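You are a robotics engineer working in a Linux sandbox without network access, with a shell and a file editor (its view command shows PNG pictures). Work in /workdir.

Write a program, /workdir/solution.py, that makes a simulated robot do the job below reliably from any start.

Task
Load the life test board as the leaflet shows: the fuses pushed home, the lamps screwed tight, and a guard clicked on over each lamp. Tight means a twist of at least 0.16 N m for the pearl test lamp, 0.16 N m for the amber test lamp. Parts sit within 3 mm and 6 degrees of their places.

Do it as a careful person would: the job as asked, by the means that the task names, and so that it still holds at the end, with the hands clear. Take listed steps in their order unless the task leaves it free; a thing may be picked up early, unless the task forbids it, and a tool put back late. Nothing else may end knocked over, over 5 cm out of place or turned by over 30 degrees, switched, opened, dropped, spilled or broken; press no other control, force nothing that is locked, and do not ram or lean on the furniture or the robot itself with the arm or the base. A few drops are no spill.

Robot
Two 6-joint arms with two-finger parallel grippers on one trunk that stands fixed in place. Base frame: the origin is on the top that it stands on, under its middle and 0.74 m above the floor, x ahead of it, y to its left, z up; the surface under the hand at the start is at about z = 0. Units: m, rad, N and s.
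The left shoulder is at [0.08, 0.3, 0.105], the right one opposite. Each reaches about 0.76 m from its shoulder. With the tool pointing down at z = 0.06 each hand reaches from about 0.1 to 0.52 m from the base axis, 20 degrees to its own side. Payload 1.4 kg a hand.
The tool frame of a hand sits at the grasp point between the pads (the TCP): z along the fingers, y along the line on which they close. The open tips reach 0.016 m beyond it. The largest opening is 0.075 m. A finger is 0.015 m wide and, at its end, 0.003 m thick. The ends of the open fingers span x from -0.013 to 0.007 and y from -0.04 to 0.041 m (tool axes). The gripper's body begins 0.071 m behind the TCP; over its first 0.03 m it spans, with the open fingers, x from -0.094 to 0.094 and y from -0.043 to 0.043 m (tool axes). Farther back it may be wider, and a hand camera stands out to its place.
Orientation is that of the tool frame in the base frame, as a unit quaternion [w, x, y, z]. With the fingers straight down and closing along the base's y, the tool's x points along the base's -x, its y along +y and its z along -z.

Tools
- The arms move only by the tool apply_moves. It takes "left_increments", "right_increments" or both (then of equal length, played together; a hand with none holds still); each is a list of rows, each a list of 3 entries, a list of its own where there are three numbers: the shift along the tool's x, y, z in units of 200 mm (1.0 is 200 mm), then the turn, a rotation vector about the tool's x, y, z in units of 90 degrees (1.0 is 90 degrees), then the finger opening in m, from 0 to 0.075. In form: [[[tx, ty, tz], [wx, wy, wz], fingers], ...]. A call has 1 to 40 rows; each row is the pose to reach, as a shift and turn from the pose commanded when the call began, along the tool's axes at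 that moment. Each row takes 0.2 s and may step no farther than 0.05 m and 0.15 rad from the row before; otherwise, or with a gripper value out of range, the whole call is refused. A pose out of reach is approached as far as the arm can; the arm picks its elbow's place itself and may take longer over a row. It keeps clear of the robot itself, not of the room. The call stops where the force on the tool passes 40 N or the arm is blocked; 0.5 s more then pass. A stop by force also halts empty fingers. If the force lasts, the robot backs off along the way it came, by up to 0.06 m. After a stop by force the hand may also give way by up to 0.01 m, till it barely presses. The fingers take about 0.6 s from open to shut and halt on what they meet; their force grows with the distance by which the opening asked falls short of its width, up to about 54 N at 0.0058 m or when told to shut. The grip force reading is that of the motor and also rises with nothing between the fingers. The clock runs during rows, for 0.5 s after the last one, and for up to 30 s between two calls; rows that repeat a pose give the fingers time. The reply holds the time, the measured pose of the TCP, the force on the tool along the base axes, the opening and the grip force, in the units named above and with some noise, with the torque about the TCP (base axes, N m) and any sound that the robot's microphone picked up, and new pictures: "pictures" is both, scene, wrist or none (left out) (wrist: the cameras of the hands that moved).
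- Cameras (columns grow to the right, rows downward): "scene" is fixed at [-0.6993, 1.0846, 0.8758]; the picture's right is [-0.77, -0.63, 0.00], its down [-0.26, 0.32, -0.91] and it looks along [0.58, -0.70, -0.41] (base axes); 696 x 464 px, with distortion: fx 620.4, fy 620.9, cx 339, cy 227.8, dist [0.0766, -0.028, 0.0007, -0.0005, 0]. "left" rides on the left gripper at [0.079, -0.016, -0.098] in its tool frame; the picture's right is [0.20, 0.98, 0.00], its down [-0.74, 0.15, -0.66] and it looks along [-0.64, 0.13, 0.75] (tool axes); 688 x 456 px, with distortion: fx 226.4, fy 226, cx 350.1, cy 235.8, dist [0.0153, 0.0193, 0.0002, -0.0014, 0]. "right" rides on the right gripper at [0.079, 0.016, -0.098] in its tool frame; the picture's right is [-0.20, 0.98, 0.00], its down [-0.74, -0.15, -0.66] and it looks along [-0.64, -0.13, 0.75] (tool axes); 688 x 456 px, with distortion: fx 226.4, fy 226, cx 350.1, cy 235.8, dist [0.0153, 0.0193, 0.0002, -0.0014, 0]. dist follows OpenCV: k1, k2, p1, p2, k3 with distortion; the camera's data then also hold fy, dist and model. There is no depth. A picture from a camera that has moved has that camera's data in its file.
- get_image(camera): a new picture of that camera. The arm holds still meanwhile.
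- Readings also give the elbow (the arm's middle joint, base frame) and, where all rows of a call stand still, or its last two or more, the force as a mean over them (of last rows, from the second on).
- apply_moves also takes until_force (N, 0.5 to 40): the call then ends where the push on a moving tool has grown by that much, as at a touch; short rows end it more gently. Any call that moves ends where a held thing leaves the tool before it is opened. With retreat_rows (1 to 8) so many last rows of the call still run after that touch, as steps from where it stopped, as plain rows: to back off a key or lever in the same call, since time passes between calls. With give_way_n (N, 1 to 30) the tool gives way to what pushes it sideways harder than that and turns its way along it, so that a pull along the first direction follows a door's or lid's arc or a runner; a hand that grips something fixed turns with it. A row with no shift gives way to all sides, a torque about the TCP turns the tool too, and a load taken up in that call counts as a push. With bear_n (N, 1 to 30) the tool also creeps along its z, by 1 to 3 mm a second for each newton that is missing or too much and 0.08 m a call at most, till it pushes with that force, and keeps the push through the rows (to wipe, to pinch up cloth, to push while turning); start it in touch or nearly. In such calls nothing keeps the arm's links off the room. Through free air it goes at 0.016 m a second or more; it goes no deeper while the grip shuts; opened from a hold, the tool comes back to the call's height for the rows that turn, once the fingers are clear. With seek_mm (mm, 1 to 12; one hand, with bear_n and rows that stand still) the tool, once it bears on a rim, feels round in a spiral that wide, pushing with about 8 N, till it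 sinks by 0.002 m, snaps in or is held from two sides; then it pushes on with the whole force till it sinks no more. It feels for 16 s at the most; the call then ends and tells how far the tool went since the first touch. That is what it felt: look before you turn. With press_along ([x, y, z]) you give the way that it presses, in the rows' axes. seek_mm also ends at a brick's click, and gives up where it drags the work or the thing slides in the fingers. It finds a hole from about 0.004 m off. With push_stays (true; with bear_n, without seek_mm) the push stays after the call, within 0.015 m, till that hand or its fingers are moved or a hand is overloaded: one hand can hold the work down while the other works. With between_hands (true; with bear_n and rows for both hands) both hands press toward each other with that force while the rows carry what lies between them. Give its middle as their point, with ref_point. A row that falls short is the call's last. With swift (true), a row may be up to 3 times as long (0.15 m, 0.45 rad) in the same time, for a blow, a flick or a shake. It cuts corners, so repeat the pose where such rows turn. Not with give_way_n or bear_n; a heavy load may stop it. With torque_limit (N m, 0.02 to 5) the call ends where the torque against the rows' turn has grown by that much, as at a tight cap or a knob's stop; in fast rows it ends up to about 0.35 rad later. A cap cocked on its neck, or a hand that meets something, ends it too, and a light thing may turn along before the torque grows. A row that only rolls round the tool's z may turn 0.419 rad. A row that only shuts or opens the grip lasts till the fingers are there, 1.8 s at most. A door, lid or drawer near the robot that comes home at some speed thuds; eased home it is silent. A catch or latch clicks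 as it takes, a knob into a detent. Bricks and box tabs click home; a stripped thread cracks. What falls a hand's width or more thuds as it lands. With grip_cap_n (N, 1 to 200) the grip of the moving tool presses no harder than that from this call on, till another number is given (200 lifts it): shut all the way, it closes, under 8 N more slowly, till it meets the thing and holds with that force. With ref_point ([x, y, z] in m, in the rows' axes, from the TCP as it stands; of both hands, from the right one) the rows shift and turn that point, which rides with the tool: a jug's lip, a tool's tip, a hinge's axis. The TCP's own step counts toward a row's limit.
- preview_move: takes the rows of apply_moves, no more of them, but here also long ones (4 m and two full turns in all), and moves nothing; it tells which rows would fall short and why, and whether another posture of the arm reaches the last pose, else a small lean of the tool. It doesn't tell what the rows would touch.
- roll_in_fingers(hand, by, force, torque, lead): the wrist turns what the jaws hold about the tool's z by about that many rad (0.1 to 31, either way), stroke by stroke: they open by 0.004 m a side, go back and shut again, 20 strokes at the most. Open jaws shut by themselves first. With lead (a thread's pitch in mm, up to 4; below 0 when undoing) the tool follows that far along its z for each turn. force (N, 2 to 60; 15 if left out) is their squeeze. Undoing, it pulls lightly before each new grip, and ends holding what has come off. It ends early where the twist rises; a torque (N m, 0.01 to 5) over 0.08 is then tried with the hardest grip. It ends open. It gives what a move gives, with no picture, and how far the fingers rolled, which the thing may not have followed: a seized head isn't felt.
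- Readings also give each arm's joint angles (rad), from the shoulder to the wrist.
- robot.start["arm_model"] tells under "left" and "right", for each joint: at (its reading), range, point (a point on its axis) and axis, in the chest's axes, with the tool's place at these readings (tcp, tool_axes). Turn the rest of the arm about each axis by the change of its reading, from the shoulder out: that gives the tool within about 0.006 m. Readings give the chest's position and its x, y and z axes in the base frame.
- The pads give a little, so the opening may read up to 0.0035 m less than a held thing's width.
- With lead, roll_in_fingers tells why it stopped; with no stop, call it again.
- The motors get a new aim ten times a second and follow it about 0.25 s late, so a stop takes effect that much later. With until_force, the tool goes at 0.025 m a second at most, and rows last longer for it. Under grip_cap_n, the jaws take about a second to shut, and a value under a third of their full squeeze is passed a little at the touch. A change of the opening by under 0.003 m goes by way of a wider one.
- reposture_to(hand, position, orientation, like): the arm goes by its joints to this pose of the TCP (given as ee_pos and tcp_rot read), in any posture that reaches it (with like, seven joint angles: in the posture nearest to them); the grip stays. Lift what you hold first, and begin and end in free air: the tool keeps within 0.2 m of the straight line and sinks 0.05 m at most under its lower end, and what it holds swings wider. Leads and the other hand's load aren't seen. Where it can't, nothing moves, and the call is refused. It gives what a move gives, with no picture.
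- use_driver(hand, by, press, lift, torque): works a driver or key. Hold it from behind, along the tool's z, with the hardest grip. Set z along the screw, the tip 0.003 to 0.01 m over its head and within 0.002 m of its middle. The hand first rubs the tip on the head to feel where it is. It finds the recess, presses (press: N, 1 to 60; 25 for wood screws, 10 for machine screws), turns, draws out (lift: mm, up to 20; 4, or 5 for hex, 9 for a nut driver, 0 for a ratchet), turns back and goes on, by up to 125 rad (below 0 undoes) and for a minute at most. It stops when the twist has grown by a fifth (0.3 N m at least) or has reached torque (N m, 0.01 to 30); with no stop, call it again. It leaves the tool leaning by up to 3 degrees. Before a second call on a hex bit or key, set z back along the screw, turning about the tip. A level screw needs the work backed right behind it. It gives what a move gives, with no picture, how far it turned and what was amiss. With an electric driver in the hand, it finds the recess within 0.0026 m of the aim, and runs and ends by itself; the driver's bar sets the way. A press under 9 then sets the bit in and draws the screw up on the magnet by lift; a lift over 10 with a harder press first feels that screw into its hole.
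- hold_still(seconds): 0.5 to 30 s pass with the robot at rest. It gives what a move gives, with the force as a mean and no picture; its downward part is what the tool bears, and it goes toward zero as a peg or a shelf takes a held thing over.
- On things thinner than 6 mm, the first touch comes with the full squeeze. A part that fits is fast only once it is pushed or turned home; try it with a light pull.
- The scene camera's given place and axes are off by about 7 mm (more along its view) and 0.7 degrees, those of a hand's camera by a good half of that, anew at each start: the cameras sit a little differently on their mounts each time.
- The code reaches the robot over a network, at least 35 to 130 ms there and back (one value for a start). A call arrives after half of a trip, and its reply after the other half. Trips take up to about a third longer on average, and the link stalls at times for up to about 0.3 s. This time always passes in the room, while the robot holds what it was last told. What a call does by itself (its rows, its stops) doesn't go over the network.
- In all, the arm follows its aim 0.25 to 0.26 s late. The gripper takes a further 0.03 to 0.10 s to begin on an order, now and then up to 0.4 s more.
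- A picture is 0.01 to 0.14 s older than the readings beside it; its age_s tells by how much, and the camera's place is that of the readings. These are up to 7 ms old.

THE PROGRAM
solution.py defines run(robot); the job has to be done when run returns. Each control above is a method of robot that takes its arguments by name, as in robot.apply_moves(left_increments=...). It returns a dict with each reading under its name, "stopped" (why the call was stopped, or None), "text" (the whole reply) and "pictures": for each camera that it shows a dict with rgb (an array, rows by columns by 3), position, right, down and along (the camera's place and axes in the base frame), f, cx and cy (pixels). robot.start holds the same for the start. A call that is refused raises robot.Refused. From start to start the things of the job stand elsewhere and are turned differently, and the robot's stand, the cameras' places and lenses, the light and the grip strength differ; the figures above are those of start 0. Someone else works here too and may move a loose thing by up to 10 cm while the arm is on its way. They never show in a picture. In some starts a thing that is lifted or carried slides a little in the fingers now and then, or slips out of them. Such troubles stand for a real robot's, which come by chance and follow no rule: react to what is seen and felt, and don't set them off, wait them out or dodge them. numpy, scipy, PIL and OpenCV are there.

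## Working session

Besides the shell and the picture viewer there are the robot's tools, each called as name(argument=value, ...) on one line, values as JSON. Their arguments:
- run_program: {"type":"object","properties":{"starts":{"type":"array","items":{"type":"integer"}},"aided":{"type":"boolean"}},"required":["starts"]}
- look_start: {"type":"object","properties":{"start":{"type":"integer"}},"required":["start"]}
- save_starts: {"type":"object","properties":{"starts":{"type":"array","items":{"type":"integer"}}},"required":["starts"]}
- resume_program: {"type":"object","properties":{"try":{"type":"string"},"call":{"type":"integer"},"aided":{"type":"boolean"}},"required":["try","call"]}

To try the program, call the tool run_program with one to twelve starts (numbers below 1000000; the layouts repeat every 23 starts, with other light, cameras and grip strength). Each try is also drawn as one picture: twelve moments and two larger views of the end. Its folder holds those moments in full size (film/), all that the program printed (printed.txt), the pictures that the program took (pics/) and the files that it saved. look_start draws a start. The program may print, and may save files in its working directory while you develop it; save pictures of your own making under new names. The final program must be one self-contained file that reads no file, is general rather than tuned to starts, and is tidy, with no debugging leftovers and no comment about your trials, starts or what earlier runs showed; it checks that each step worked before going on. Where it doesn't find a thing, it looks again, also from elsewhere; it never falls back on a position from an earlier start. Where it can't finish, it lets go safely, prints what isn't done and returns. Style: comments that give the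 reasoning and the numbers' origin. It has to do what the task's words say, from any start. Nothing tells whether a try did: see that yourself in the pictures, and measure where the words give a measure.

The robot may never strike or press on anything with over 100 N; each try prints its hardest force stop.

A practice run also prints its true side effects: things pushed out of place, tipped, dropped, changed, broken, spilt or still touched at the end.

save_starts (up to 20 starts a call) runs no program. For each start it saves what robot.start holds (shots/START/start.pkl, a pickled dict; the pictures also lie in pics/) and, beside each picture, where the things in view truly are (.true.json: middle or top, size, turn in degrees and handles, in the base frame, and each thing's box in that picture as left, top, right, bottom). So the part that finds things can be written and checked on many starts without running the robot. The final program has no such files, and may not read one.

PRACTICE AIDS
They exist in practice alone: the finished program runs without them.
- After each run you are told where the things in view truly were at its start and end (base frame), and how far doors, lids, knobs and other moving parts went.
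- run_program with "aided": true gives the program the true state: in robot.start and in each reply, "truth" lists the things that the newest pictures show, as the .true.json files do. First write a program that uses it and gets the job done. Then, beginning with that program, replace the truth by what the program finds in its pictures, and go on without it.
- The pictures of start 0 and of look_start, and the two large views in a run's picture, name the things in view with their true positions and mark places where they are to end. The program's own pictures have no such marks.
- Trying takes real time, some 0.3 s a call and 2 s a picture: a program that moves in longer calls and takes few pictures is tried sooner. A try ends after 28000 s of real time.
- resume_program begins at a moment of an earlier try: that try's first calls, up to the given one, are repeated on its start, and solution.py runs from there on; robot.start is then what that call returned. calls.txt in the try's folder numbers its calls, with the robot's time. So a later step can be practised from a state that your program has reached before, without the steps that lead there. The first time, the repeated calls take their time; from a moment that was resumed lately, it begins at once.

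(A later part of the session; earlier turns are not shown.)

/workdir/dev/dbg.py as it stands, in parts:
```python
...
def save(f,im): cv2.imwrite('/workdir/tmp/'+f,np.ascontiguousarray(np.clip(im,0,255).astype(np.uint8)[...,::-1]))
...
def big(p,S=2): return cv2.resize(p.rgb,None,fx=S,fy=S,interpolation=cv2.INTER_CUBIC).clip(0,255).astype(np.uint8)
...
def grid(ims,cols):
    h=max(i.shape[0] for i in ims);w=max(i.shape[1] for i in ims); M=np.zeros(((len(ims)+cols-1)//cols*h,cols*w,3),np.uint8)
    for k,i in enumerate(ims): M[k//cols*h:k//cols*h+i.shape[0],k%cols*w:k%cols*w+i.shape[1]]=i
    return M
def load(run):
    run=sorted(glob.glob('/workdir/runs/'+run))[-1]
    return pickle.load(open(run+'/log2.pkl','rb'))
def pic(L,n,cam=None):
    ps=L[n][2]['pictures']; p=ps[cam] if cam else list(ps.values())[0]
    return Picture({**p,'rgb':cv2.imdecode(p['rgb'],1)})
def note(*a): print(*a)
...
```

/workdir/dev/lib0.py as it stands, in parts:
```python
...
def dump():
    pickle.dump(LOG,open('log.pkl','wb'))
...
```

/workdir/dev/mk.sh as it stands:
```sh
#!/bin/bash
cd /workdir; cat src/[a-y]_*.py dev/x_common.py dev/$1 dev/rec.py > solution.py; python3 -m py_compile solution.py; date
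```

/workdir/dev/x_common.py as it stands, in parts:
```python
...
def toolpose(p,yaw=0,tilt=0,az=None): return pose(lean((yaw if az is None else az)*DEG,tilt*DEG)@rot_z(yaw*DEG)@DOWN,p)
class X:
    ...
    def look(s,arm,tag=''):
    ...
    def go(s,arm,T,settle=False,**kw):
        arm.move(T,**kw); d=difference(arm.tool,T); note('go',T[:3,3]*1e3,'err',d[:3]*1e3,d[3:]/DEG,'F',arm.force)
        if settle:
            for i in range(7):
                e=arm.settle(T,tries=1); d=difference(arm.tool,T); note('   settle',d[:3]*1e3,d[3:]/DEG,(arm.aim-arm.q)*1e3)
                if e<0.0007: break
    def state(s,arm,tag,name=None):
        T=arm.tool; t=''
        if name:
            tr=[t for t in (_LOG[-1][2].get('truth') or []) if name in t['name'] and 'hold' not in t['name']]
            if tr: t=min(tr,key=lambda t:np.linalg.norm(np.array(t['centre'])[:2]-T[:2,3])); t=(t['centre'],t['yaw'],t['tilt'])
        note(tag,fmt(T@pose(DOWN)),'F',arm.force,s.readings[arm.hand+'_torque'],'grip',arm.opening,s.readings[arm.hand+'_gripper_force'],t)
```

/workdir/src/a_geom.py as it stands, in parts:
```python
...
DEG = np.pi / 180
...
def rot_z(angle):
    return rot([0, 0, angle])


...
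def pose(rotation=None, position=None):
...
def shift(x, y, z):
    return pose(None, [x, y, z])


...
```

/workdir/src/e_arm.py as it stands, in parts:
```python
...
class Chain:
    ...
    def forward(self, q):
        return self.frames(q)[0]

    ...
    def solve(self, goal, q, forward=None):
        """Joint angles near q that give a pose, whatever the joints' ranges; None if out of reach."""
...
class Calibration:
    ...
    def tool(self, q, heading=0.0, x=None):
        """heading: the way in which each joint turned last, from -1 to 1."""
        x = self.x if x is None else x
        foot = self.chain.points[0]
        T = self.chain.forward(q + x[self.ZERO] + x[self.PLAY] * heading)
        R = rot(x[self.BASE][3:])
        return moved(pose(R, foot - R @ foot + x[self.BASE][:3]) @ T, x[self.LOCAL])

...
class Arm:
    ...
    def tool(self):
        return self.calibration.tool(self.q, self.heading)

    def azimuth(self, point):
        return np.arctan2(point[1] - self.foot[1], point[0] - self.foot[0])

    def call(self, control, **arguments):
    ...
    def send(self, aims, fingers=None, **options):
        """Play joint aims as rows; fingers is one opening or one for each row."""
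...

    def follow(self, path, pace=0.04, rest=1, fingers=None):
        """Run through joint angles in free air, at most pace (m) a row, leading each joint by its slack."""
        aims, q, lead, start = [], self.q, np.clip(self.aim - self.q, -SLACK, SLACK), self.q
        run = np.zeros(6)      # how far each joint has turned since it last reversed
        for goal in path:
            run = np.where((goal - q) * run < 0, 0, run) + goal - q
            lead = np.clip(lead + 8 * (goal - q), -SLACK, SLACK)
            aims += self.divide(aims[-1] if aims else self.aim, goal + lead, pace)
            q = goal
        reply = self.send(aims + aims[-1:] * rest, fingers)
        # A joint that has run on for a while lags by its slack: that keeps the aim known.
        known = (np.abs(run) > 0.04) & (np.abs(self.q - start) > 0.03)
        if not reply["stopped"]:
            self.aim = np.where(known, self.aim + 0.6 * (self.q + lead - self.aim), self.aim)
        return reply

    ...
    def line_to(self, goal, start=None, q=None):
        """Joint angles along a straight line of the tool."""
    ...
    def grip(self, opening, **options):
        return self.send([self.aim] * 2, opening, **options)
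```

View /workdir/tmp/a.png

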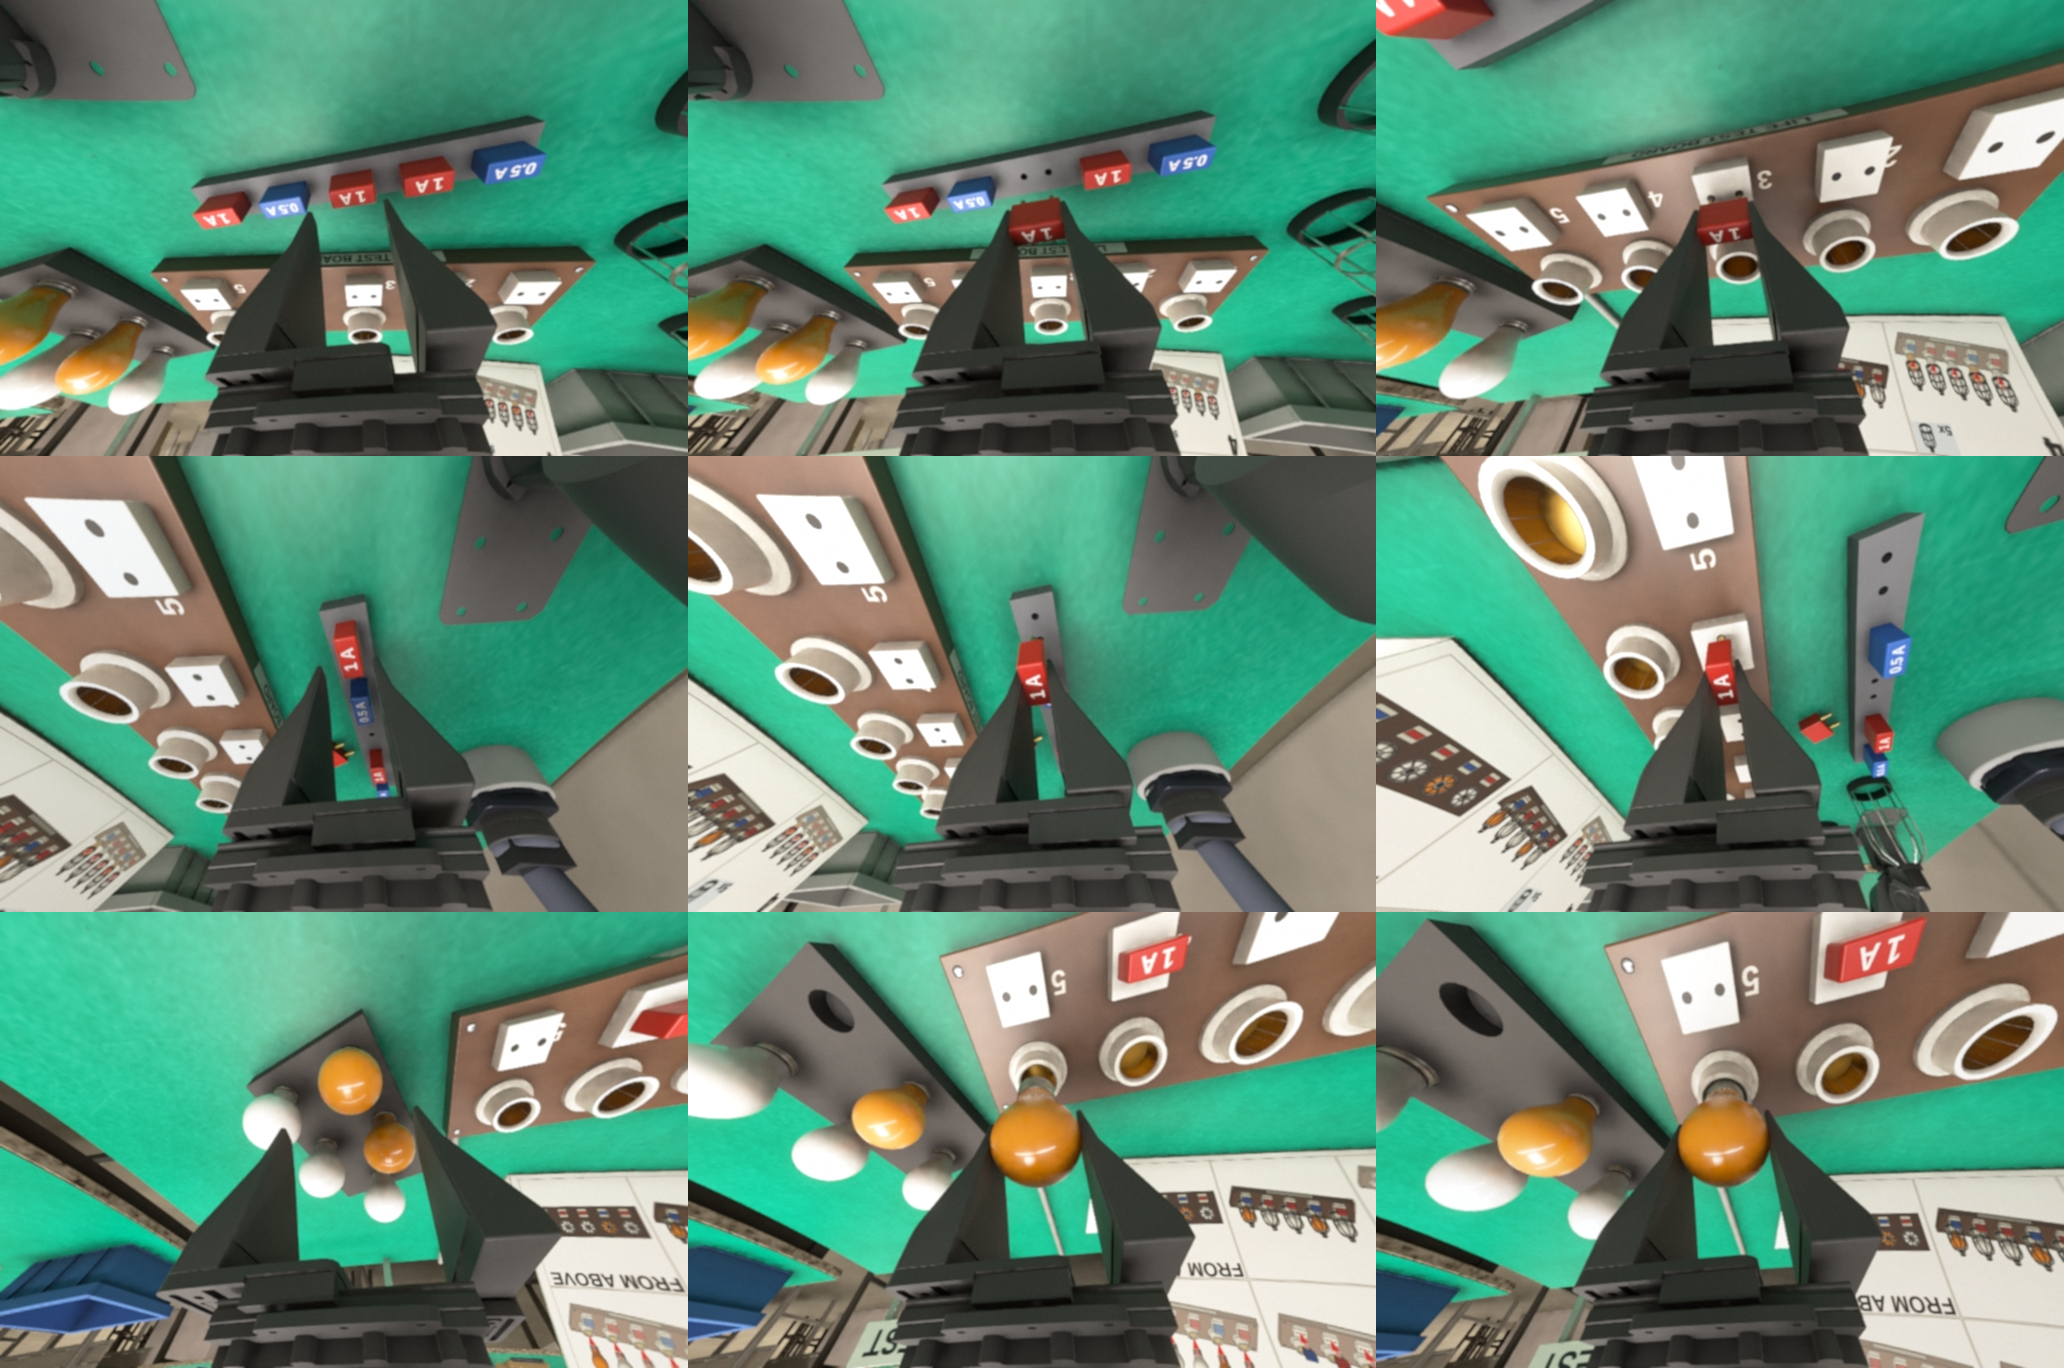

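```bash
cd /workdir && ls shots/1 shots/1/pics && cat > dev/layouts.py <<'E'
import glob,json,numpy as np,pickle
out={}
for l in range(23):
    th=[]
    for s in (l,l+23,l+46):
        for f in glob.glob('/workdir/shots/%d/pics/*.true.json'%s)+glob.glob('/workdir/shots/%d/*.true.json'%s):
            d=json.load(open(f)); d=d if isinstance(d,list) else d.get('things',d)
            for t in d:
                if 'centre' in t and not any(u['name']==t['name'] and np.linalg.norm(np.array(u['centre'])-t['centre'])<0.01 for u in th): th.append(t)
    out[l]=th
    g=lambda k:[t for t in th if k in t['name']]
    f=lambda k:' '.join('%d,%d'%(t['centre'][0]*1e3,t['centre'][1]*1e3) for t in sorted(g(k),key=lambda t:-t['centre'][1]))
    fu=sorted(g('fuse'),key=lambda t:-t['centre'][1])
    print(l,len(g('fuse')),len(g('test lamp')),len(g('guard')),'F',f('fuse').split()[0],f('fuse').split()[-1],'| B',f('block'),[t['yaw'] for t in g('block')],'| G',f('guard'),set(t['name'] for t in th)-{'red fuse','blue fuse','pearl test lamp','amber test lamp','wire guard','lamp holding block'})
pickle.dump(out,open('/workdir/dev/layouts.pkl','wb'))
E
python3 dev/layouts.py
```

```text
shots/1:
pics
start.pkl

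shots/1/pics:
000_left.json
000_left.png
000_left.true.json
000_right.json
000_right.png
000_right.true.json
000_scene.json
000_scene.png
000_scene.true.json
0 5 5 5 F 184,-56 197,-247 | B 387,-521 [-78.0] | G 210,205 208,101 414,91 298,85 113,84 {'small parts crate'}
1 5 5 5 F 132,-11 159,-201 | B 333,-417 [-72.0] | G 369,305 159,269 260,269 216,161 106,109 {'small parts crate'}
2 6 4 5 F 188,425 191,233 | B 347,-45 [-84.0] | G 252,687 98,671 227,582 421,560 144,557 {'leaflet', 'fuse holding strip'}
3 5 5 5 F 137,-28 189,-213 | B  [] | G 227,202 417,108 115,94 225,55 428,18 {'small parts crate'}
4 5 5 5 F 154,126 165,-66 | B 421,-220 [-70.0] | G 108,461 234,461 386,412 293,372 171,277 {'leaflet', 'small parts crate'}
5 5 5 5 F 192,63 196,-129 | B 360,-348 [-96.0] | G 390,405 148,389 372,295 202,241 135,140 {'leaflet'}
6 5 5 5 F 167,163 163,-29 | B 259,-206 [-76.0] | G 281,532 433,491 111,441 295,420 175,334 {'leaflet'}
7 5 5 5 F 170,167 107,-15 | B 429,-230 [-71.0] | G 244,479 138,472 361,438 272,360 189,305 {'leaflet'}
8 5 5 5 F 181,-16 177,-208 | B 319,-517 [-90.0] | G 271,161 106,158 444,134 140,69 309,64 {'small parts crate'}
9 5 5 5 F 163,-41 153,-233 | B  [] | G 252,208 463,139 117,130 245,93 161,36 {'leaflet'}
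10 6 5 5 F 187,-34 141,-221 | B 393,-514 [-91.0] | G 172,189 447,119 208,108 306,89 113,57 {'small parts crate', 'fuse holding strip'}
11 6 5 5 F 185,224 139,38 | B 282,-189 [-118.0] | G 209,516 297,466 109,444 381,444 183,343 {'leaflet', 'small parts crate', 'fuse holding strip'}
12 5 5 5 F 162,-11 196,-200 | B 264,-525 [-114.0] | G 293,191 220,100 381,95 300,89 133,86 {'leaflet', 'small parts crate'}
13 5 5 5 F 153,121 157,-71 | B 386,-251 [-92.0] | G 259,491 133,424 390,415 225,390 161,283 {'leaflet'}
14 6 5 5 F 163,119 188,-71 | B 283,-225 [-77.0] | G 325,504 157,490 387,416 196,394 304,374 {'leaflet', 'fuse holding strip'}
15 6 5 5 F 170,231 139,42 | B 264,-135 [-101.0] | G 245,592 416,522 290,504 191,483 109,471 {'leaflet', 'fuse holding strip'}
16 4 5 5 F 143,164 151,20 | B 370,-248 [-86.0] | G 292,514 119,445 215,419 397,413 306,379 {'small parts crate'}
17 5 5 5 F 180,38 195,-154 | B 378,-312 [-75.0] | G 251,398 147,389 355,330 216,257 129,154 {'leaflet', 'small parts crate'}
18 5 5 5 F 155,-22 138,-214 | B 364,-464 [-52.0] | G 263,283 362,203 254,192 90,141 173,109 set()
19 5 5 5 F 185,-25 182,-217 | B 406,-438 [-101.0] | G 346,306 182,270 294,193 205,157 83,97 {'small parts crate'}
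20 5 5 5 F 162,268 172,77 | B 308,-232 [-104.0] | G 187,510 305,481 217,406 348,393 420,291 {'leaflet'}
21 6 5 5 F 198,287 164,98 | B 247,-179 [-101.0] | G 330,560 212,471 99,442 302,437 396,422 {'leaflet', 'fuse holding strip'}
22 3 5 5 F 199,219 184,28 | B 262,-190 [-72.0] | G 277,540 398,491 116,476 297,437 188,352 {'leaflet', 'small parts crate', 'fuse holding strip'}
```

```bash
cd /workdir && python3 -c "
import pickle
for t in pickle.load(open('dev/layouts.pkl','rb'))[4]: print(t['name'],t['centre'],t['size'],t['yaw'])
for l,th in pickle.load(open('dev/layouts.pkl','rb')).items(): print(l,[(t['name'][:5],t['centre'],t['yaw']) for t in th if t['name'][:4] in('leaf','smal')])
"
```

```text
red fuse [0.157, 0.078, 0.023] [0.03, 0.014, 0.036] -87.0
blue fuse [0.162, -0.018, 0.023] [0.03, 0.014, 0.036] -87.0
red fuse [0.159, 0.03, 0.023] [0.03, 0.014, 0.036] -87.0
red fuse [0.165, -0.066, 0.023] [0.03, 0.014, 0.036] -87.0
blue fuse [0.154, 0.126, 0.023] [0.03, 0.014, 0.036] -87.0
pearl test lamp [0.434, -0.256, 0.049] [0.049, 0.049, 0.088] -70.0
amber test lamp [0.338, -0.21, 0.049] [0.049, 0.049, 0.088] -70.0
pearl test lamp [0.492, -0.195, 0.049] [0.049, 0.049, 0.088] -70.0
pearl test lamp [0.363, -0.281, 0.049] [0.049, 0.049, 0.088] -70.0
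amber test lamp [0.408, -0.184, 0.049] [0.049, 0.049, 0.088] -70.0
wire guard [0.108, 0.461, 0.057] [0.059, 0.059, 0.114] -110.0
wire guard [0.171, 0.277, 0.057] [0.059, 0.059, 0.114] -63.0
wire guard [0.234, 0.461, 0.057] [0.059, 0.059, 0.114] -102.0
wire guard [0.293, 0.372, 0.057] [0.059, 0.059, 0.114] -68.0
wire guard [0.386, 0.412, 0.057] [0.059, 0.059, 0.114] -111.0
lamp holding block [0.421, -0.22, 0.012] [0.13, 0.205, 0.023] -70.0
leaflet [0.606, 0.172, 0.133] [0.42, 0.193, 0.265] -82.0
small parts crate [0.62, 0.58, 0.045] [0.24, 0.17, 0.09] -91.0
0 [('small', [0.62, 0.28, 0.045], -91.0)]
1 [('small', [0.62, 0.38, 0.045], -91.0)]
2 [('leafl', [0.582, 0.377, 0.133], -92.0)]
3 [('small', [0.62, 0.28, 0.045], -91.0)]
4 [('leafl', [0.606, 0.172, 0.133], -82.0), ('small', [0.62, 0.58, 0.045], -91.0)]
5 [('leafl', [0.579, 0.099, 0.133], -98.0)]
6 [('leafl', [0.489, 0.21, 0.133], -89.0)]
7 [('leafl', [0.541, 0.184, 0.133], -91.0)]
8 [('small', [0.62, 0.28, 0.045], -91.0)]
9 [('leafl', [0.523, -0.15, 0.133], -87.0)]
10 [('small', [0.62, 0.28, 0.045], -91.0)]
11 [('leafl', [0.553, 0.257, 0.133], -84.0), ('small', [0.62, 0.63, 0.045], -91.0)]
12 [('small', [0.62, 0.28, 0.045], -91.0), ('leafl', [0.555, -0.075, 0.133], -89.0)]
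13 [('leafl', [0.565, 0.21, 0.133], -84.0)]
14 [('leafl', [0.54, 0.212, 0.133], -88.0)]
15 [('leafl', [0.593, 0.324, 0.133], -91.0)]
16 [('small', [0.62, 0.58, 0.045], -91.0)]
17 [('leafl', [0.557, 0.104, 0.133], -92.0), ('small', [0.62, 0.48, 0.045], -91.0)]
18 []
19 [('small', [0.62, 0.38, 0.045], -91.0)]
20 [('leafl', [0.595, 0.196, 0.133], -97.0)]
21 [('leafl', [0.572, 0.206, 0.133], -90.0)]
22 [('leafl', [0.57, 0.201, 0.133], -81.0), ('small', [0.62, 0.63, 0.045], -91.0)]
```

```bash
cd /workdir && cat >> dev/x_common.py <<'E'
    def sync(s,a,dz=0.0):
        T=shift(0,0,dz)@a.chain.forward(a.q); q=a.chain.solve(T,a.q); x,y,z,w=Rotation.from_matrix(T[:3,:3]).as_quat()
        try:
            a.call('reposture_to',hand=a.hand,position=T[:3,3].tolist(),orientation=[w,x,y,z],like=np.insert(q,2,0).tolist()); a.aim=q
        except s.robot.Refused as e: note('refused',e)
        note('sync',(a.aim-a.q)*1e3,a.force,a.opening)
E
cat > dev/x2.py <<'E'
def run(robot):
    x=X(robot,0.1); a=x.arms['right']; b=x.arms['left']
    for arm in (a,b):
        p=arm.tool[:3,3]; x.go(arm,toolpose([p[0],p[1],.19],0,14,arm.azimuth(p)/DEG))
    x.go(b,toolpose([.25,.2,.19],-10,10,-30)); x.look(b)
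    x.go(b,toolpose([.25,.36,.19],10,10,20)); x.look(b,'guard')
    x.go(a,toolpose([.22,-.1,.18],30,10,50)); x.look(a)
    l=[.408,-.184]; yw=18; tl=28
    x.go(a,toolpose([l[0]-.04,l[1]-.012,.14],yw,tl)); x.look(a,'lamp')
    x.go(a,toolpose(l+[.0685],yw,tl),True,pace=.015,fingers=.065); x.look(a,'lamp')
    a.grip(0,grip_cap_n=30); x.state(a,'gripped','lamp')
    x.go(a,toolpose(l+[.16],yw,tl),pace=0.015); x.look(a,'held lamp'); x.state(a,'lifted','lamp')
    t=[.324,.1]; yw=56
    x.go(a,toolpose(t+[.15],yw,tl)); x.look(a,'held lamp')
    x.go(a,toolpose(t+[.12],yw,tl),True); x.look(a,'held lamp'); x.state(a,'over','lamp')
    x.go(a,toolpose(t+[.094],yw,tl),pace=.008); x.state(a,'in','lamp'); x.look(a,'held lamp')
    a.grip(.07); x.state(a,'released','lamp')
    x.go(a,toolpose([.30,.065,.17],yw,tl)); x.look(a,'resting lamp'); x.state(a,'left','lamp')
    x.go(a,toolpose([.25,-.25,.19],10,12))
    yw=-37
    x.go(b,toolpose([.31,.11,.16],yw,8)); x.look(b,'resting lamp')
    x.go(b,toolpose(t+[.135],yw)); x.look(b,'resting lamp')
    z=.0955
    x.go(b,toolpose(t+[z],yw),True); x.look(b,'resting lamp')
    for k in range(7):
        x.go(b,toolpose(t+[z],yw),fingers=.07) if k else None
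        x.go(b,toolpose(t+[z],yw+88),fingers=.07)
        b.grip(0,grip_cap_n=20); x.state(b,'gripped','lamp')
        z-=.0018
        path=b.line_to(toolpose(t+[z-.002],yw-88))
        r=b.follow(path,torque_limit=0.15); x.state(b,'turned','lamp')
        if r['stopped']: break
        b.grip(.07)
    x.sync(b); x.state(b,'synced','lamp')
    b.grip(0,grip_cap_n=200)
    for k in range(8):
        b.send([b.chain.solve(b.chain.forward(b.aim)@pose(rot_z(.03)),b.aim)]*3); x.state(b,'twist %d'%k,'lamp')
    x.sync(b); b.grip(.075); x.state(b,'open','lamp')
    x.go(b,shift(0,0,.04)@b.tool); x.go(b,toolpose([.31,.11,.17],yw,8)); x.look(b,'tight lamp')
    g=[.293,.372]; yw=17; tl=30
    x.go(b,toolpose([.25,.36,.19],yw,tl)); x.look(b,'guard')
    x.go(b,toolpose([g[0]-.017,g[1]-.005,.108+.03],yw,tl),True,fingers=.05); x.look(b,'guard')
    x.go(b,toolpose([g[0]-.004,g[1]-.001,.108+.007],yw,tl),True,pace=.01); x.look(b,'guard')
    b.grip(0); x.state(b,'gripped','guard'); x.look(b,'guard')
    x.go(b,toolpose(g+[.26],yw,tl),pace=.02); x.state(b,'lifted','guard'); x.look(b,'held guard')
    yw=-37; t=[.324-.0033,.1+.0025]
    x.go(b,toolpose(t+[.26],yw,tl)); x.look(b,'held guard')
    x.go(b,toolpose(t+[.228],yw,tl),True); x.look(b,'held guard'); x.state(b,'over','guard')
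    for z in (.21,.195,.18,.165,.15,.143,.138):
        x.go(b,toolpose(t+[z],yw,tl),pace=.008); x.state(b,'down','guard')
        if z in (.195,.15): x.look(b,'held guard')
    for k in range(8):
        b.send([b.chain.solve(shift(0,0,-.005)@b.chain.forward(b.aim),b.aim)]*1); x.state(b,'push %d'%k,'guard')
    x.sync(b); x.state(b,'synced','guard'); b.grip(.05)
    x.go(b,shift(0,0,.04)@b.tool); x.look(b,'done'); x.state(b,'done','guard')
E
sed -i 's/def follow(self, path, pace=0.04, rest=1, fingers=None):/def follow(self, path, pace=0.04, rest=1, fingers=None, **options):/; s/reply = self.send(aims + aims\[-1:\] \* rest, fingers)/reply = self.send(aims + aims[-1:] * rest, fingers, **options)/' src/e_arm.py; sed -i 's/for i in range(7):/for i in range(3):/' dev/x_common.py; dev/mk.sh x2.py
```

```text
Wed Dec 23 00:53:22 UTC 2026
```

run_program(starts=[4], aided=true)

```text
start 4: the program ran to its end; ended at 234 s after 128 calls; force stops 0; side effects: none; picture: runs/010_start4/film.png
truly, at the start (base frame, m): red fuse middle [0.157, 0.078, 0.023], turned -87.0 degrees; blue fuse middle [0.162, -0.018, 0.023], turned -87.0 degrees; red fuse middle [0.159, 0.03, 0.023], turned -87.0 degrees; red fuse middle [0.165, -0.066, 0.023], turned -87.0 degrees; blue fuse middle [0.154, 0.126, 0.023], turned -87.0 degrees; pearl test lamp middle [0.434, -0.256, 0.049], turned -70.0 degrees; amber test lamp middle [0.338, -0.21, 0.049], turned -70.0 degrees; pearl test lamp middle [0.492, -0.195, 0.049], turned -70.0 degrees; pearl test lamp middle [0.363, -0.281, 0.049], turned -70.0 degrees; amber test lamp middle [0.408, -0.184, 0.049], turned -70.0 degrees; wire guard middle [0.108, 0.461, 0.057], turned -110.0 degrees; wire guard middle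 [0.171, 0.277, 0.057], turned -63.0 degrees; wire guard middle [0.234, 0.461, 0.057], turned -102.0 degrees; wire guard middle [0.293, 0.372, 0.057], turned -68.0 degrees; wire guard middle [0.386, 0.412, 0.057], turned -111.0 degrees; lamp holding block middle [0.421, -0.22, 0.012], turned -70.0 degrees
truly, at the end (base frame, m): red fuse middle [0.157, 0.078, 0.023], turned -87.0 degrees; blue fuse middle [0.162, -0.018, 0.023], turned -87.0 degrees; red fuse middle [0.159, 0.03, 0.023], turned -87.0 degrees; red fuse middle [0.165, -0.066, 0.023], turned -87.0 degrees; blue fuse middle [0.154, 0.126, 0.023], turned -87.0 degrees; pearl test lamp middle [0.434, -0.256, 0.049], turned -70.0 degrees; amber test lamp middle [0.338, -0.21, 0.049], turned -70.0 degrees; pearl test lamp middle [0.492, -0.195, 0.049], turned -70.0 degrees; pearl test lamp middle [0.363, -0.281, 0.049], turned -70.0 degrees; amber test lamp middle [0.325, 0.1, 0.066], turned 163.0 degrees; wire guard middle [0.108, 0.461, 0.057], turned -110.0 degrees; wire guard middle [0.171, 0.277, 0.057], turned -63.0 degrees; wire guard middle [0.234, 0.461, 0.057], turned -102.0 degrees; wire guard middle [0.324, 0.1, 0.079], turned -121.0 degrees; wire guard middle [0.386, 0.412, 0.057], turned -111.0 degrees; fuse holding strip middle [0.159, 0.03, 0.009], turned -87.0 degrees
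```

```bash
cd /workdir; grep -v settle $(ls -d runs/*_start4 | tail -1)/trace.txt | cut -c1-200
```

```text
[1 2s] go [ 398.3 -293.7  190. ] err [-1.3 -0.7 -1.4] [-0.23  0.56 -0.26] F [ 0.5 -0.3 -1.2]
[2 3s] go [397.4 294.4 190. ] err [-0.8 -0.2 -3.1] [ 0.25  0.67 -0.09] F [ 0.1  0.3 -1.2]
[3 6s] go [250. 200. 190.] err [-1.  -1.9  0.5] [-0.26  0.02  0.07] F [1.9 0.3 0.8]
[4 6s] look  (503, 0.95) [-2.76  3.35 -1.  ] [-1.35  3.42  4.5 ]
[5 10s] go [250. 360. 190.] err [-1.52  1.97 -1.92] [ 0.23  0.51 -0.25] F [-1.5 -0.5 -1.6]
[6 10s] look guard None [0. 0. 0.] [0. 0. 0.]
[7 13s] go [ 220. -100.  180.] err [-1.6  1.3 -0.2] [-0.1   0.39 -0.09] F [-0.8 -2.1 -1.4]
[8 13s] look  (399, 0.93) [  4.37 -10.43  -4.2 ] [-2.88  0.6   0.46]
[9 17s] go [ 368. -196.  140.] err [-1.33 -1.89 -0.48] [-0.55  0.39  0.12] F [-1.   1.1  1.4]
[10 17s] look lamp None [0. 0. 0.] [0. 0. 0.]
[11 20s] go [ 408.  -184.    68.5] err [ 0.67 -0.29  0.12] [-0.04  0.22  0.21] F [-0.1 -0.2  1. ]
[15 24s] look lamp None [0. 0. 0.] [0. 0. 0.]
[16 26s] gripped [ 408.5 -183.4   68.4] [  4.8 -27.6  17.2] F [ 0.8 -0.4  1.6] [-0.04, 0.03, 0.02] grip 0.0471 30.7 ([0.407, -0.181, 0.049], -70.0, 7)
[17 29s] go [ 408. -184.  160.] err [ 1.43  1.06 -3.62] [-0.02 -0.19  0.45] F [-1.  -0.9 -1.8]
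[18 29s] look held lamp None [0. 0. 0.] [0. 0. 0.]
[18 29s] lifted [ 409.4 -182.9  156.4] [  4.5 -27.9  18.1] F [-1.  -0.9 -1.8] [0.04, -0.05, -0.01] grip 0.0471 31.1 ([0.406, -0.183, 0.137], -70.0, 8)
[19 33s] go [324. 100. 150.] err [-1.3   0.14  2.91] [ 0.38 -0.53  0.37] F [-1.4 -3.3 -2. ]
[20 33s] look held lamp (308, 0.96) [-1.4  -0.78  0.15] [-0.58  0.11  0.04]
[21 34s] go [324. 100. 120.] err [ 0.43 -3.33 -3.63] [-0.8   0.62 -0.67] F [1.3 3.1 1.1]
[25 38s] look held lamp (308, 0.88) [-2.51  0.69 -2.  ] [-0.39  0.25  0.25]
[25 38s] over [321.9 100.9 116.8] [ 14.  -24.9  55.5] F [0.8 1.6 0.2] [0.02, 0.0, 0.01] grip 0.0471 30.8 ([0.322, 0.097, 0.095], -32.0, 8)
[26 40s] go [324. 100.  94.] err [-2.63  3.37 -1.17] [ 0.43  0.55 -0.03] F [2.1 2.3 1.9]
[26 40s] in [321.4 103.4  92.8] [ 14.3 -25.4  54.6] F [2.1 2.3 1.9] [-0.02, 0.06, 0.01] grip 0.0471 30.8 ([0.321, 0.101, 0.072], -32.0, 7)
[27 40s] look held lamp (267, 0.79) [-0.42  1.47  0.83] [0.08 0.08 0.29]
[28 42s] released [323.5 103.4  93.8] [ 13.5 -25.9  54.6] F [0.5 2.  1. ] [0.01, 0.03, 0.04] grip 0.0701 0.0 ([0.32, 0.103, 0.066], -29.0, 11)
[29 44s] go [300.  65. 170.] err [ 3.25  1.45 -2.24] [ 0.22 -0.2   0.01] F [ 0.1 -0.2 -0.8]
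[30 44s] look resting lamp (287, 0.83) [-0.79 -0.13 -1.96] [-0.21  0.09  0.04]
[30 44s] left [302.4  66.3 165.8] [ 13.6 -25.8  54.9] F [ 0.1 -0.2 -0.8] [0.07, -0.03, -0.02] grip 0.0701 0.0 ([0.32, 0.103, 0.066], -29.0, 11)
[31 48s] go [ 250. -250.  190.] err [ 0.26 -0.87  2.81] [ 0.2  -0.58 -0.08] F [1.  2.  1.6]
[32 52s] go [310. 110. 160.] err [-0.81 -0.2  -0.27] [-0.05 -0.17 -0.54] F [-1.4  2.  -1.8]
[33 52s] look resting lamp (348, 0.89) [-0.8   0.54 -0.8 ] [0.36 0.14 0.15]
[34 53s] go [324. 100. 135.] err [ 1.66 -0.08  0.07] [-0.17 -0.24 -0.21] F [-2.3  1.3 -1.2]
[35 53s] look resting lamp (337, 0.88) [-0.2  -1.94  0.34] [-0.06 -0.05 -0.22]
[36 54s] go [324.  100.   95.5] err [-0.81  0.58 -0.09] [0.29 0.3  0.73] F [ 1.6 -1.1  0.6]
[40 59s] look resting lamp (294, 0.86) [ 1.76 -0.07 -1.13] [ 0.07  0.1  -0.05]
[41 62s] go [324.  100.   95.5] err [ 1.39  0.42 -1.82] [ 0.26  0.3  -0.11] F [ 2.3 -0.9  0.8]
[42 65s] gripped [325.  100.7  93.2] [ 0.3  0.2 51.8] F [ 2.3 -1.5  0.2] [-0.02, 0.03, 0.03] grip 0.0473 19.2 ([0.325, 0.1, 0.066], -30.0, 1)
[43 71s] turned [325.5  99.7  94.1] [   0.5   -0.6 -124.5] F [ 1.4 -1.5  2.8] [0.01, 0.03, 0.0] grip 0.0473 19.1 ([0.325, 0.101, 0.066], 154.0, 1)
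[45 76s] go [324.  100.   93.7] err [-0.71 -1.07  2.79] [-0.33 -0.25 -0.  ] F [-2.4  2.6 -1.7]
[46 79s] go [324.  100.   93.7] err [ 1.06 -0.15 -2.7 ] [ 0.27  0.31 -0.11] F [ 2.2 -1.9  1.4]
[47 82s] gripped [325.   99.9  91. ] [ 0.3  0.2 51.6] F [ 2.4 -1.2  0.4] [0.0, 0.0, 0.0] grip 0.0473 19.1 ([0.326, 0.1, 0.066], 154.0, 1)
[48 88s] turned [324.4 100.4  91.8] [   0.2   -0.1 -124.7] F [ 1.7 -1.4  2.1] [0.01, 0.04, -0.03] grip 0.0473 18.6 ([0.324, 0.101, 0.066], -22.0, 1)
[50 93s] go [324.  100.   91.9] err [-1.33  0.03  2.7 ] [-0.18 -0.19 -0.26] F [-2.1  0.6 -1. ]
[51 96s] go [324.  100.   91.9] err [-0.44 -0.66 -2.2 ] [ 0.17  0.26 -0.21] F [ 1.5 -1.1  0.8]
[52 98s] gripped [324.6  99.   89.8] [ 0.   0.  51.4] F [ 1.6 -1.5 -0.1] [0.01, -0.01, -0.04] grip 0.0473 18.8 ([0.325, 0.099, 0.066], -23.0, 1)
[53 104s] turned [324.   99.7  90.6] [   0.4   -0.2 -124.6] F [ 0.7 -0.4  2.2] [0.0, 0.07, 0.04] grip 0.0473 18.7 ([0.323, 0.1, 0.066], 161.0, 1)
[55 109s] go [324.  100.   90.1] err [-0.23 -1.02  2.24] [-0.38 -0.36 -0.52] F [-1.3  1.5 -1.1]
[56 113s] go [324.  100.   90.1] err [ 0.66 -0.73 -2.5 ] [ 0.27  0.31 -0.36] F [ 1.4 -2.4  0.3]
[57 115s] gripped [324.8  99.8  87. ] [ 0.4  0.3 51.6] F [ 1.2 -2.4  0.4] [0.01, 0.04, -0.02] grip 0.0475 18.5 ([0.325, 0.099, 0.066], 161.0, 0)
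[58 121s] turned [325.1  99.2  87.9] [   0.4   -0.3 -124.3] F [ 1.1 -1.4  1.3] [0.05, 0.04, 0.03] grip 0.0475 18.7 ([0.325, 0.101, 0.066], -15.0, 0)
[60 126s] go [324.  100.   88.3] err [ 0.06 -0.34  2.08] [-0.19 -0.19 -0.26] F [-2.8  0.9 -0.7]
[61 129s] go [324.  100.   88.3] err [ 0.15 -0.43 -1.72] [ 0.22  0.15 -0.22] F [ 1.9 -1.8  0.4]
[62 132s] gripped [324.6  99.2  86.6] [ 0.3  0.  51.6] F [ 0.8 -1.4  0. ] [0.01, 0.01, 0.02] grip 0.0475 17.7 ([0.325, 0.1, 0.066], -15.0, 1)
[63 138s] turned [324.   99.3  87.1] [   0.2   -0.5 -124.8] F [ 0.6 -1.8  3.5] [0.01, 0.05, 0.02] grip 0.0475 17.9 ([0.323, 0.099, 0.066], 169.0, 1)
[65 143s] go [324.  100.   86.5] err [-0.38  0.91  2.  ] [-0.31 -0.14 -0.26] F [-2.5  1.4 -0.7]
[66 146s] go [324.  100.   86.5] err [ 0.03  0.31 -2.79] [ 0.38 -0.16 -0.12] F [ 2.1 -1.5  0.3]
[67 148s] gripped [324.8 100.2  83.8] [ 0.3 -0.4 51.6] F [ 0.  -1.6  0.6] [-0.01, 0.02, -0.02] grip 0.0472 18.7 ([0.324, 0.099, 0.066], 169.0, 0)
[68 155s] turned [324.5  98.6  84.7] [  -0.2   -0.3 -124.7] F [ 1.4 -1.2  1.7] [0.02, 0.0, 0.0] grip 0.0472 18.9 ([0.325, 0.101, 0.066], -7.0, 0)
[70 159s] go [324.  100.   84.7] err [ 0.74 -0.53  2.35] [-0.24 -0.29 -0.37] F [-1.9  0.7 -0.6]
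[71 163s] go [324.  100.   84.7] err [ 0.22  0.05 -2.11] [ 0.31  0.21 -0.22] F [ 0.6 -1.1 -0.1]
[72 165s] gripped [324.2 100.2  81.7] [ 0.5  0.  51.4] F [ 0.6 -2.1  0.9] [0.0, 0.0, -0.01] grip 0.0468 17.7 ([0.325, 0.1, 0.066], -8.0, 0)
[73 171s] turned [324.6  99.6  82.6] [   0.5   -0.2 -124.7] F [ 1.6 -0.5  2.3] [0.06, 0.0, 0.03] grip 0.0468 17.6 ([0.324, 0.1, 0.066], 176.0, 0)
[75 173s] sync [ 1.98 -0.19 -0.63 -1.07 -0.54  0.14] [ 0.6 -0.5  0.7] 0.0698
[75 173s] synced [323.3  99.7  79.8] [   0.1    0.1 -125.4] F [ 0.6 -0.5  0.7] [-0.04, -0.02, -0.01] grip 0.0698 0.1 ([0.324, 0.101, 0.066], 176.0, 0)
[77 176s] twist 0 [323.8  99.3  79.9] [   0.     0.  -126.4] F [ 0.3 -0.5 -0.1] [0.02, 0.0, 0.0] grip 0.0459 51.8 ([0.324, 0.101, 0.066], 175.0, 0)
[78 177s] twist 1 [324.8  98.5  79.9] [   0.     0.1 -128.1] F [ 1.3 -0.5  2. ] [-0.02, 0.04, 0.02] grip 0.0459 52.2 ([0.325, 0.1, 0.066], 173.0, 0)
[79 179s] twist 2 [325.4  98.3  79.9] [   0.     0.3 -130. ] F [-0.1 -1.2  1.4] [-0.01, 0.0, 0.05] grip 0.0459 51.8 ([0.325, 0.1, 0.066], 172.0, 0)
[80 180s] twist 3 [325.1  98.6  80. ] [   0.1    0.2 -131.6] F [ 1.5 -0.3  3. ] [-0.01, 0.04, 0.03] grip 0.0459 52.0 ([0.325, 0.1, 0.066], 170.0, 0)
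[81 181s] twist 4 [325.3  98.3  79.9] [  -0.1    0.3 -133.2] F [ 0.1 -1.6  1.5] [0.01, 0.06, 0.01] grip 0.0459 51.8 ([0.325, 0.1, 0.066], 168.0, 0)
[82 182s] twist 5 [325.2  98.3  80. ] [  -0.1    0.3 -134.9] F [ 1.  -1.2  3.3] [0.05, 0.06, 0.02] grip 0.0459 52.3 ([0.325, 0.1, 0.066], 167.0, 0)
[83 183s] twist 6 [325.   98.7  80. ] [  -0.     0.1 -136.9] F [ 1.1 -1.5  2.6] [0.01, 0.01, 0.0] grip 0.0459 52.2 ([0.325, 0.1, 0.066], 165.0, 0)
[84 184s] twist 7 [325.3  98.4  79.9] [  -0.2    0.3 -138.5] F [0.5 0.5 2.4] [0.02, 0.05, 0.03] grip 0.0459 51.7 ([0.325, 0.1, 0.066], 163.0, 0)
[85 185s] sync [ 0.3  -0.97  0.72 -1.54 -0.74  2.81] [-0.4 -0.8  0.7] 0.0459
[86 186s] open [325.4  98.6  79.8] [  -0.2    0.4 -138.5] F [ 0.3  0.3 -1. ] [0.03, -0.02, 0.02] grip 0.0749 0.1 ([0.325, 0.1, 0.066], 163.0, 0)
[87 188s] go [325.36  98.62 119.8 ] err [-0.04  1.13 -3.49] [ 0.3   0.34 -0.05] F [-0.6  0.6 -1.2]
[88 192s] go [310. 110. 170.] err [-0.05  0.06 -2.35] [ 0.42  0.3  -0.2 ] F [-0.4 -0.6 -0.9]
[89 192s] look tight lamp (354, 0.9) [-1.49 -0.46 -0.4 ] [-0.09  0.2  -0.16]
[90 196s] go [250. 360. 190.] err [-0.51 -2.15  0.8 ] [ 0.09  0.03 -0.34] F [ 1.1 -0.3  1.5]
[91 196s] look guard (66, 1.0) [ 2.56 -1.19 -1.53] [-0.77 -0.12  0.03]
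[92 197s] go [276. 367. 138.] err [-1.31 -0.3  -1.54] [-0.27  0.9  -0.06] F [-0.4 -0.3  2.1]
[96 201s] look guard (51, 0.94) [ 0.25 -0.67 -0.04] [-0.21 -0.19  0.02]
[97 203s] go [289. 371. 115.] err [0.62 0.13 0.41] [ 0.07  0.14 -0.25] F [-0.4  0.   0.6]
[98 203s] look guard (50, 0.94) [-0.11  0.24  0.59] [ 0.02 -0.14  0.01]
[99 204s] gripped [290.3 371.6 116. ] [  4.6 -30.   16.3] F [-0.3  0.3  4.7] [-0.11, 0.08, 0.02] grip 0.0164 52.1 ([0.293, 0.372, 0.057], -68.0, 0)
[100 204s] look guard (48, 0.91) [ 0.03 -0.01  0.01] [ 0.02 -0.01  0.01]
[101 207s] go [293. 372. 260.] err [ 1.91 -0.08 -2.33] [-0.27 -0.68  0.5 ] F [-0.5  0.9 -2.9]
[101 207s] lifted [294.9 371.9 257.7] [  4.2 -30.4  17.2] F [-0.5  0.9 -2.9] [0.04, -0.01, -0.03] grip 0.0164 51.8 ([0.297, 0.371, 0.199], -67.0, 1)
[102 207s] look held guard None [0. 0. 0.] [0. 0. 0.]
[103 211s] go [320.7 102.5 260. ] err [-1.02  1.77  0.12] [0.4  0.26 0.23] F [-1.   1.7 -2.4]
[104 211s] look held guard (132, 0.82) [-0.58  0.56 -0.24] [ 0.06  0.04 -0.06]
[105 212s] go [320.7 102.5 228. ] err [-1.57  3.42 -0.78] [0.73 0.45 0.2 ] F [ 1.8 -0.8  1.4]
[107 214s] look held guard (155, 0.82) [-0.29  0.41  0.13] [ 0.02 -0.02 -0.05]
[107 214s] over [320.4 102.6 228.5] [ -9.5 -29.  -35.8] F [0.  0.4 0.1] [0.06, -0.01, -0.04] grip 0.0164 52.0 ([0.322, 0.101, 0.17], -121.0, 0)
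[108 215s] go [320.7 102.5 210. ] err [ 0.65  0.76 -0.22] [0.34 0.06 0.06] F [ 0.9 -2.1  0.8]
[108 215s] down [321.3 103.3 209.8] [ -9.4 -28.8 -36.2] F [ 0.9 -2.1  0.8] [0.03, -0.01, 0.03] grip 0.0164 52.0 ([0.323, 0.101, 0.151], -122.0, 1)
[109 217s] go [320.7 102.5 195. ] err [-0.23  0.18 -0.6 ] [0.01 0.05 0.27] F [ 1.2 -2.   0.8]
[109 217s] down [320.5 102.7 194.4] [ -9.6 -28.9 -35.9] F [ 1.2 -2.   0.8] [0.03, 0.04, -0.02] grip 0.0164 52.3 ([0.322, 0.101, 0.136], -122.0, 0)
[110 217s] look held guard (199, 0.82) [-0.25  0.2  -0.11] [ 0.05 -0.   -0.02]
[111 218s] go [320.7 102.5 180. ] err [ 0.9   0.59 -0.75] [0.34 0.17 0.03] F [ 2.5 -1.6  1.1]
[111 218s] down [321.6 103.1 179.3] [ -9.4 -28.7 -36.2] F [ 2.5 -1.6  1.1] [0.0, 0.02, 0.04] grip 0.0164 52.0 ([0.323, 0.101, 0.121], -122.0, 1)
[112 220s] go [320.7 102.5 165. ] err [ 0.06 -0.22 -1.12] [0.05 0.27 0.27] F [ 2.7 -0.6  1.5]
[112 220s] down [320.8 102.3 163.9] [ -9.7 -28.7 -35.9] F [ 2.7 -0.6  1.5] [0.03, 0.0, 0.0] grip 0.0164 51.5 ([0.322, 0.101, 0.105], -121.0, 1)
[113 221s] go [320.7 102.5 150. ] err [ 1.12  0.85 -1.2 ] [0.21 0.2  0.05] F [ 1.6 -1.3  0.5]
[113 221s] down [321.8 103.3 148.8] [ -9.5 -28.7 -36.1] F [ 1.6 -1.3  0.5] [0.04, 0.01, 0.05] grip 0.0164 51.9 ([0.323, 0.102, 0.09], -122.0, 1)
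[114 221s] look held guard (250, 0.83) [-0.37 -0.48 -0.03] [-0.06  0.01  0.01]
[115 222s] go [320.7 102.5 143. ] err [0.73 0.02 0.53] [0.16 0.07 0.03] F [ 1.5 -1.2  0.9]
[115 222s] down [321.4 102.5 143.5] [ -9.5 -28.8 -36.1] F [ 1.5 -1.2  0.9] [0.05, 0.02, -0.04] grip 0.0164 51.9 ([0.323, 0.102, 0.085], -122.0, 0)
[116 223s] go [320.7 102.5 138. ] err [ 1.6  -1.25  0.84] [-0.27  0.12  0.45] F [ 2.1 -2.   1.8]
[116 223s] down [322.3 101.3 138.8] [ -9.9 -28.9 -35.6] F [ 2.1 -2.   1.8] [0.04, 0.01, -0.02] grip 0.0164 51.8 ([0.324, 0.1, 0.08], -121.0, 0)
[117 224s]    <apply_moves> {'heard': 'snap'}
[117 224s] push 0 [322.  101.9 137.3] [-10.  -29.5 -35.6] F [ 1.7 -1.8  3.5] [0.37, 0.07, -0.02] grip 0.0164 52.0 ([0.324, 0.1, 0.079], -121.0, 0)
[118 225s] push 1 [321.8 101.9 137. ] [-10.2 -30.1 -35.6] F [-0.2 -0.8  6.3] [0.44, 0.16, -0.04] grip 0.0164 52.4 ([0.324, 0.1, 0.079], -121.0, 0)
[119 226s] push 2 [321.7 101.9 136.7] [-10.5 -30.7 -35.5] F [-0.6  0.4  8.3] [0.42, 0.22, -0.01] grip 0.0164 52.3 ([0.324, 0.1, 0.079], -121.0, 0)
[120 227s] push 3 [321.8 102.1 136.7] [-10.6 -31.3 -35.5] F [-1.8  0.3  9.6] [0.36, 0.21, -0.06] grip 0.0164 52.4 ([0.324, 0.1, 0.079], -121.0, 0)
[121 228s] push 4 [321.9 102.2 136.4] [-10.8 -31.8 -35.4] F [-3.2  1.8 13.2] [0.49, 0.21, -0.04] grip 0.0164 53.0 ([0.324, 0.1, 0.079], -121.0, 0)
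[122 228s] push 5 [321.9 102.2 136. ] [-11.  -32.3 -35.4] F [-4.4  2.  15.1] [0.45, 0.18, 0.03] grip 0.0164 51.8 ([0.324, 0.1, 0.079], -121.0, 0)
[123 229s] push 6 [321.9 101.9 135.5] [-11.3 -32.8 -35.5] F [-6.2  2.4 16.9] [0.5, 0.12, 0.01] grip 0.0164 52.3 ([0.324, 0.1, 0.079], -121.0, 0)
[124 230s] push 7 [321.8 102.2 135. ] [-11.4 -33.4 -35.3] F [-6.2  4.3 19.5] [0.38, 0.31, -0.02] grip 0.0163 52.0 ([0.324, 0.1, 0.079], -121.0, 0)
[125 231s] sync [ 0.17  2.92  3.28 -1.97 -0.92  1.34] [-1.5  1.1  3.1] 0.0164
[125 231s] synced [322.1 102.2 136.9] [-11.4 -33.7 -35.4] F [-1.5  1.1  3.1] [0.03, -0.15, -0.03] grip 0.0164 52.3 ([0.324, 0.1, 0.079], -121.0, 0)
[127 234s] go [322.34 101.91 177.13] err [ 0.92 -0.63 -1.74] [-0.14 -0.32 -0.36] F [-2.1  0.1 -2.1]
[128 234s] look done (173, 0.79) [-0.28  0.18 -0.15] [ 0.06  0.02 -0.04]
[128 234s] done [323.  101.5 175.2] [-11.6 -34.  -35.8] F [-2.1  0.1 -2.1] [-0.04, -0.07, 0.01] grip 0.0504 0.1 ([0.324, 0.1, 0.079], -121.0, 0)
```

```bash
cd /workdir && cat > tmp/t.py <<'E'
exec(open('/workdir/dev/dbg.py').read())
L,N=load('010_start4')
ims=[big(pic(L,n),2)[0:600,440:960] for n in (96,102,107,114,128,25)]
save('a.png',grid(ims,3))
im=cv2.imread(sorted(glob.glob('/workdir/runs/010_start4/film/*'))[-2])[...,::-1]; print(im.shape)
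save('b.png',grid([im,pic(L,6).rgb],2))
E
python3 tmp/t.py
```

```text
(400, 640, 3)
```

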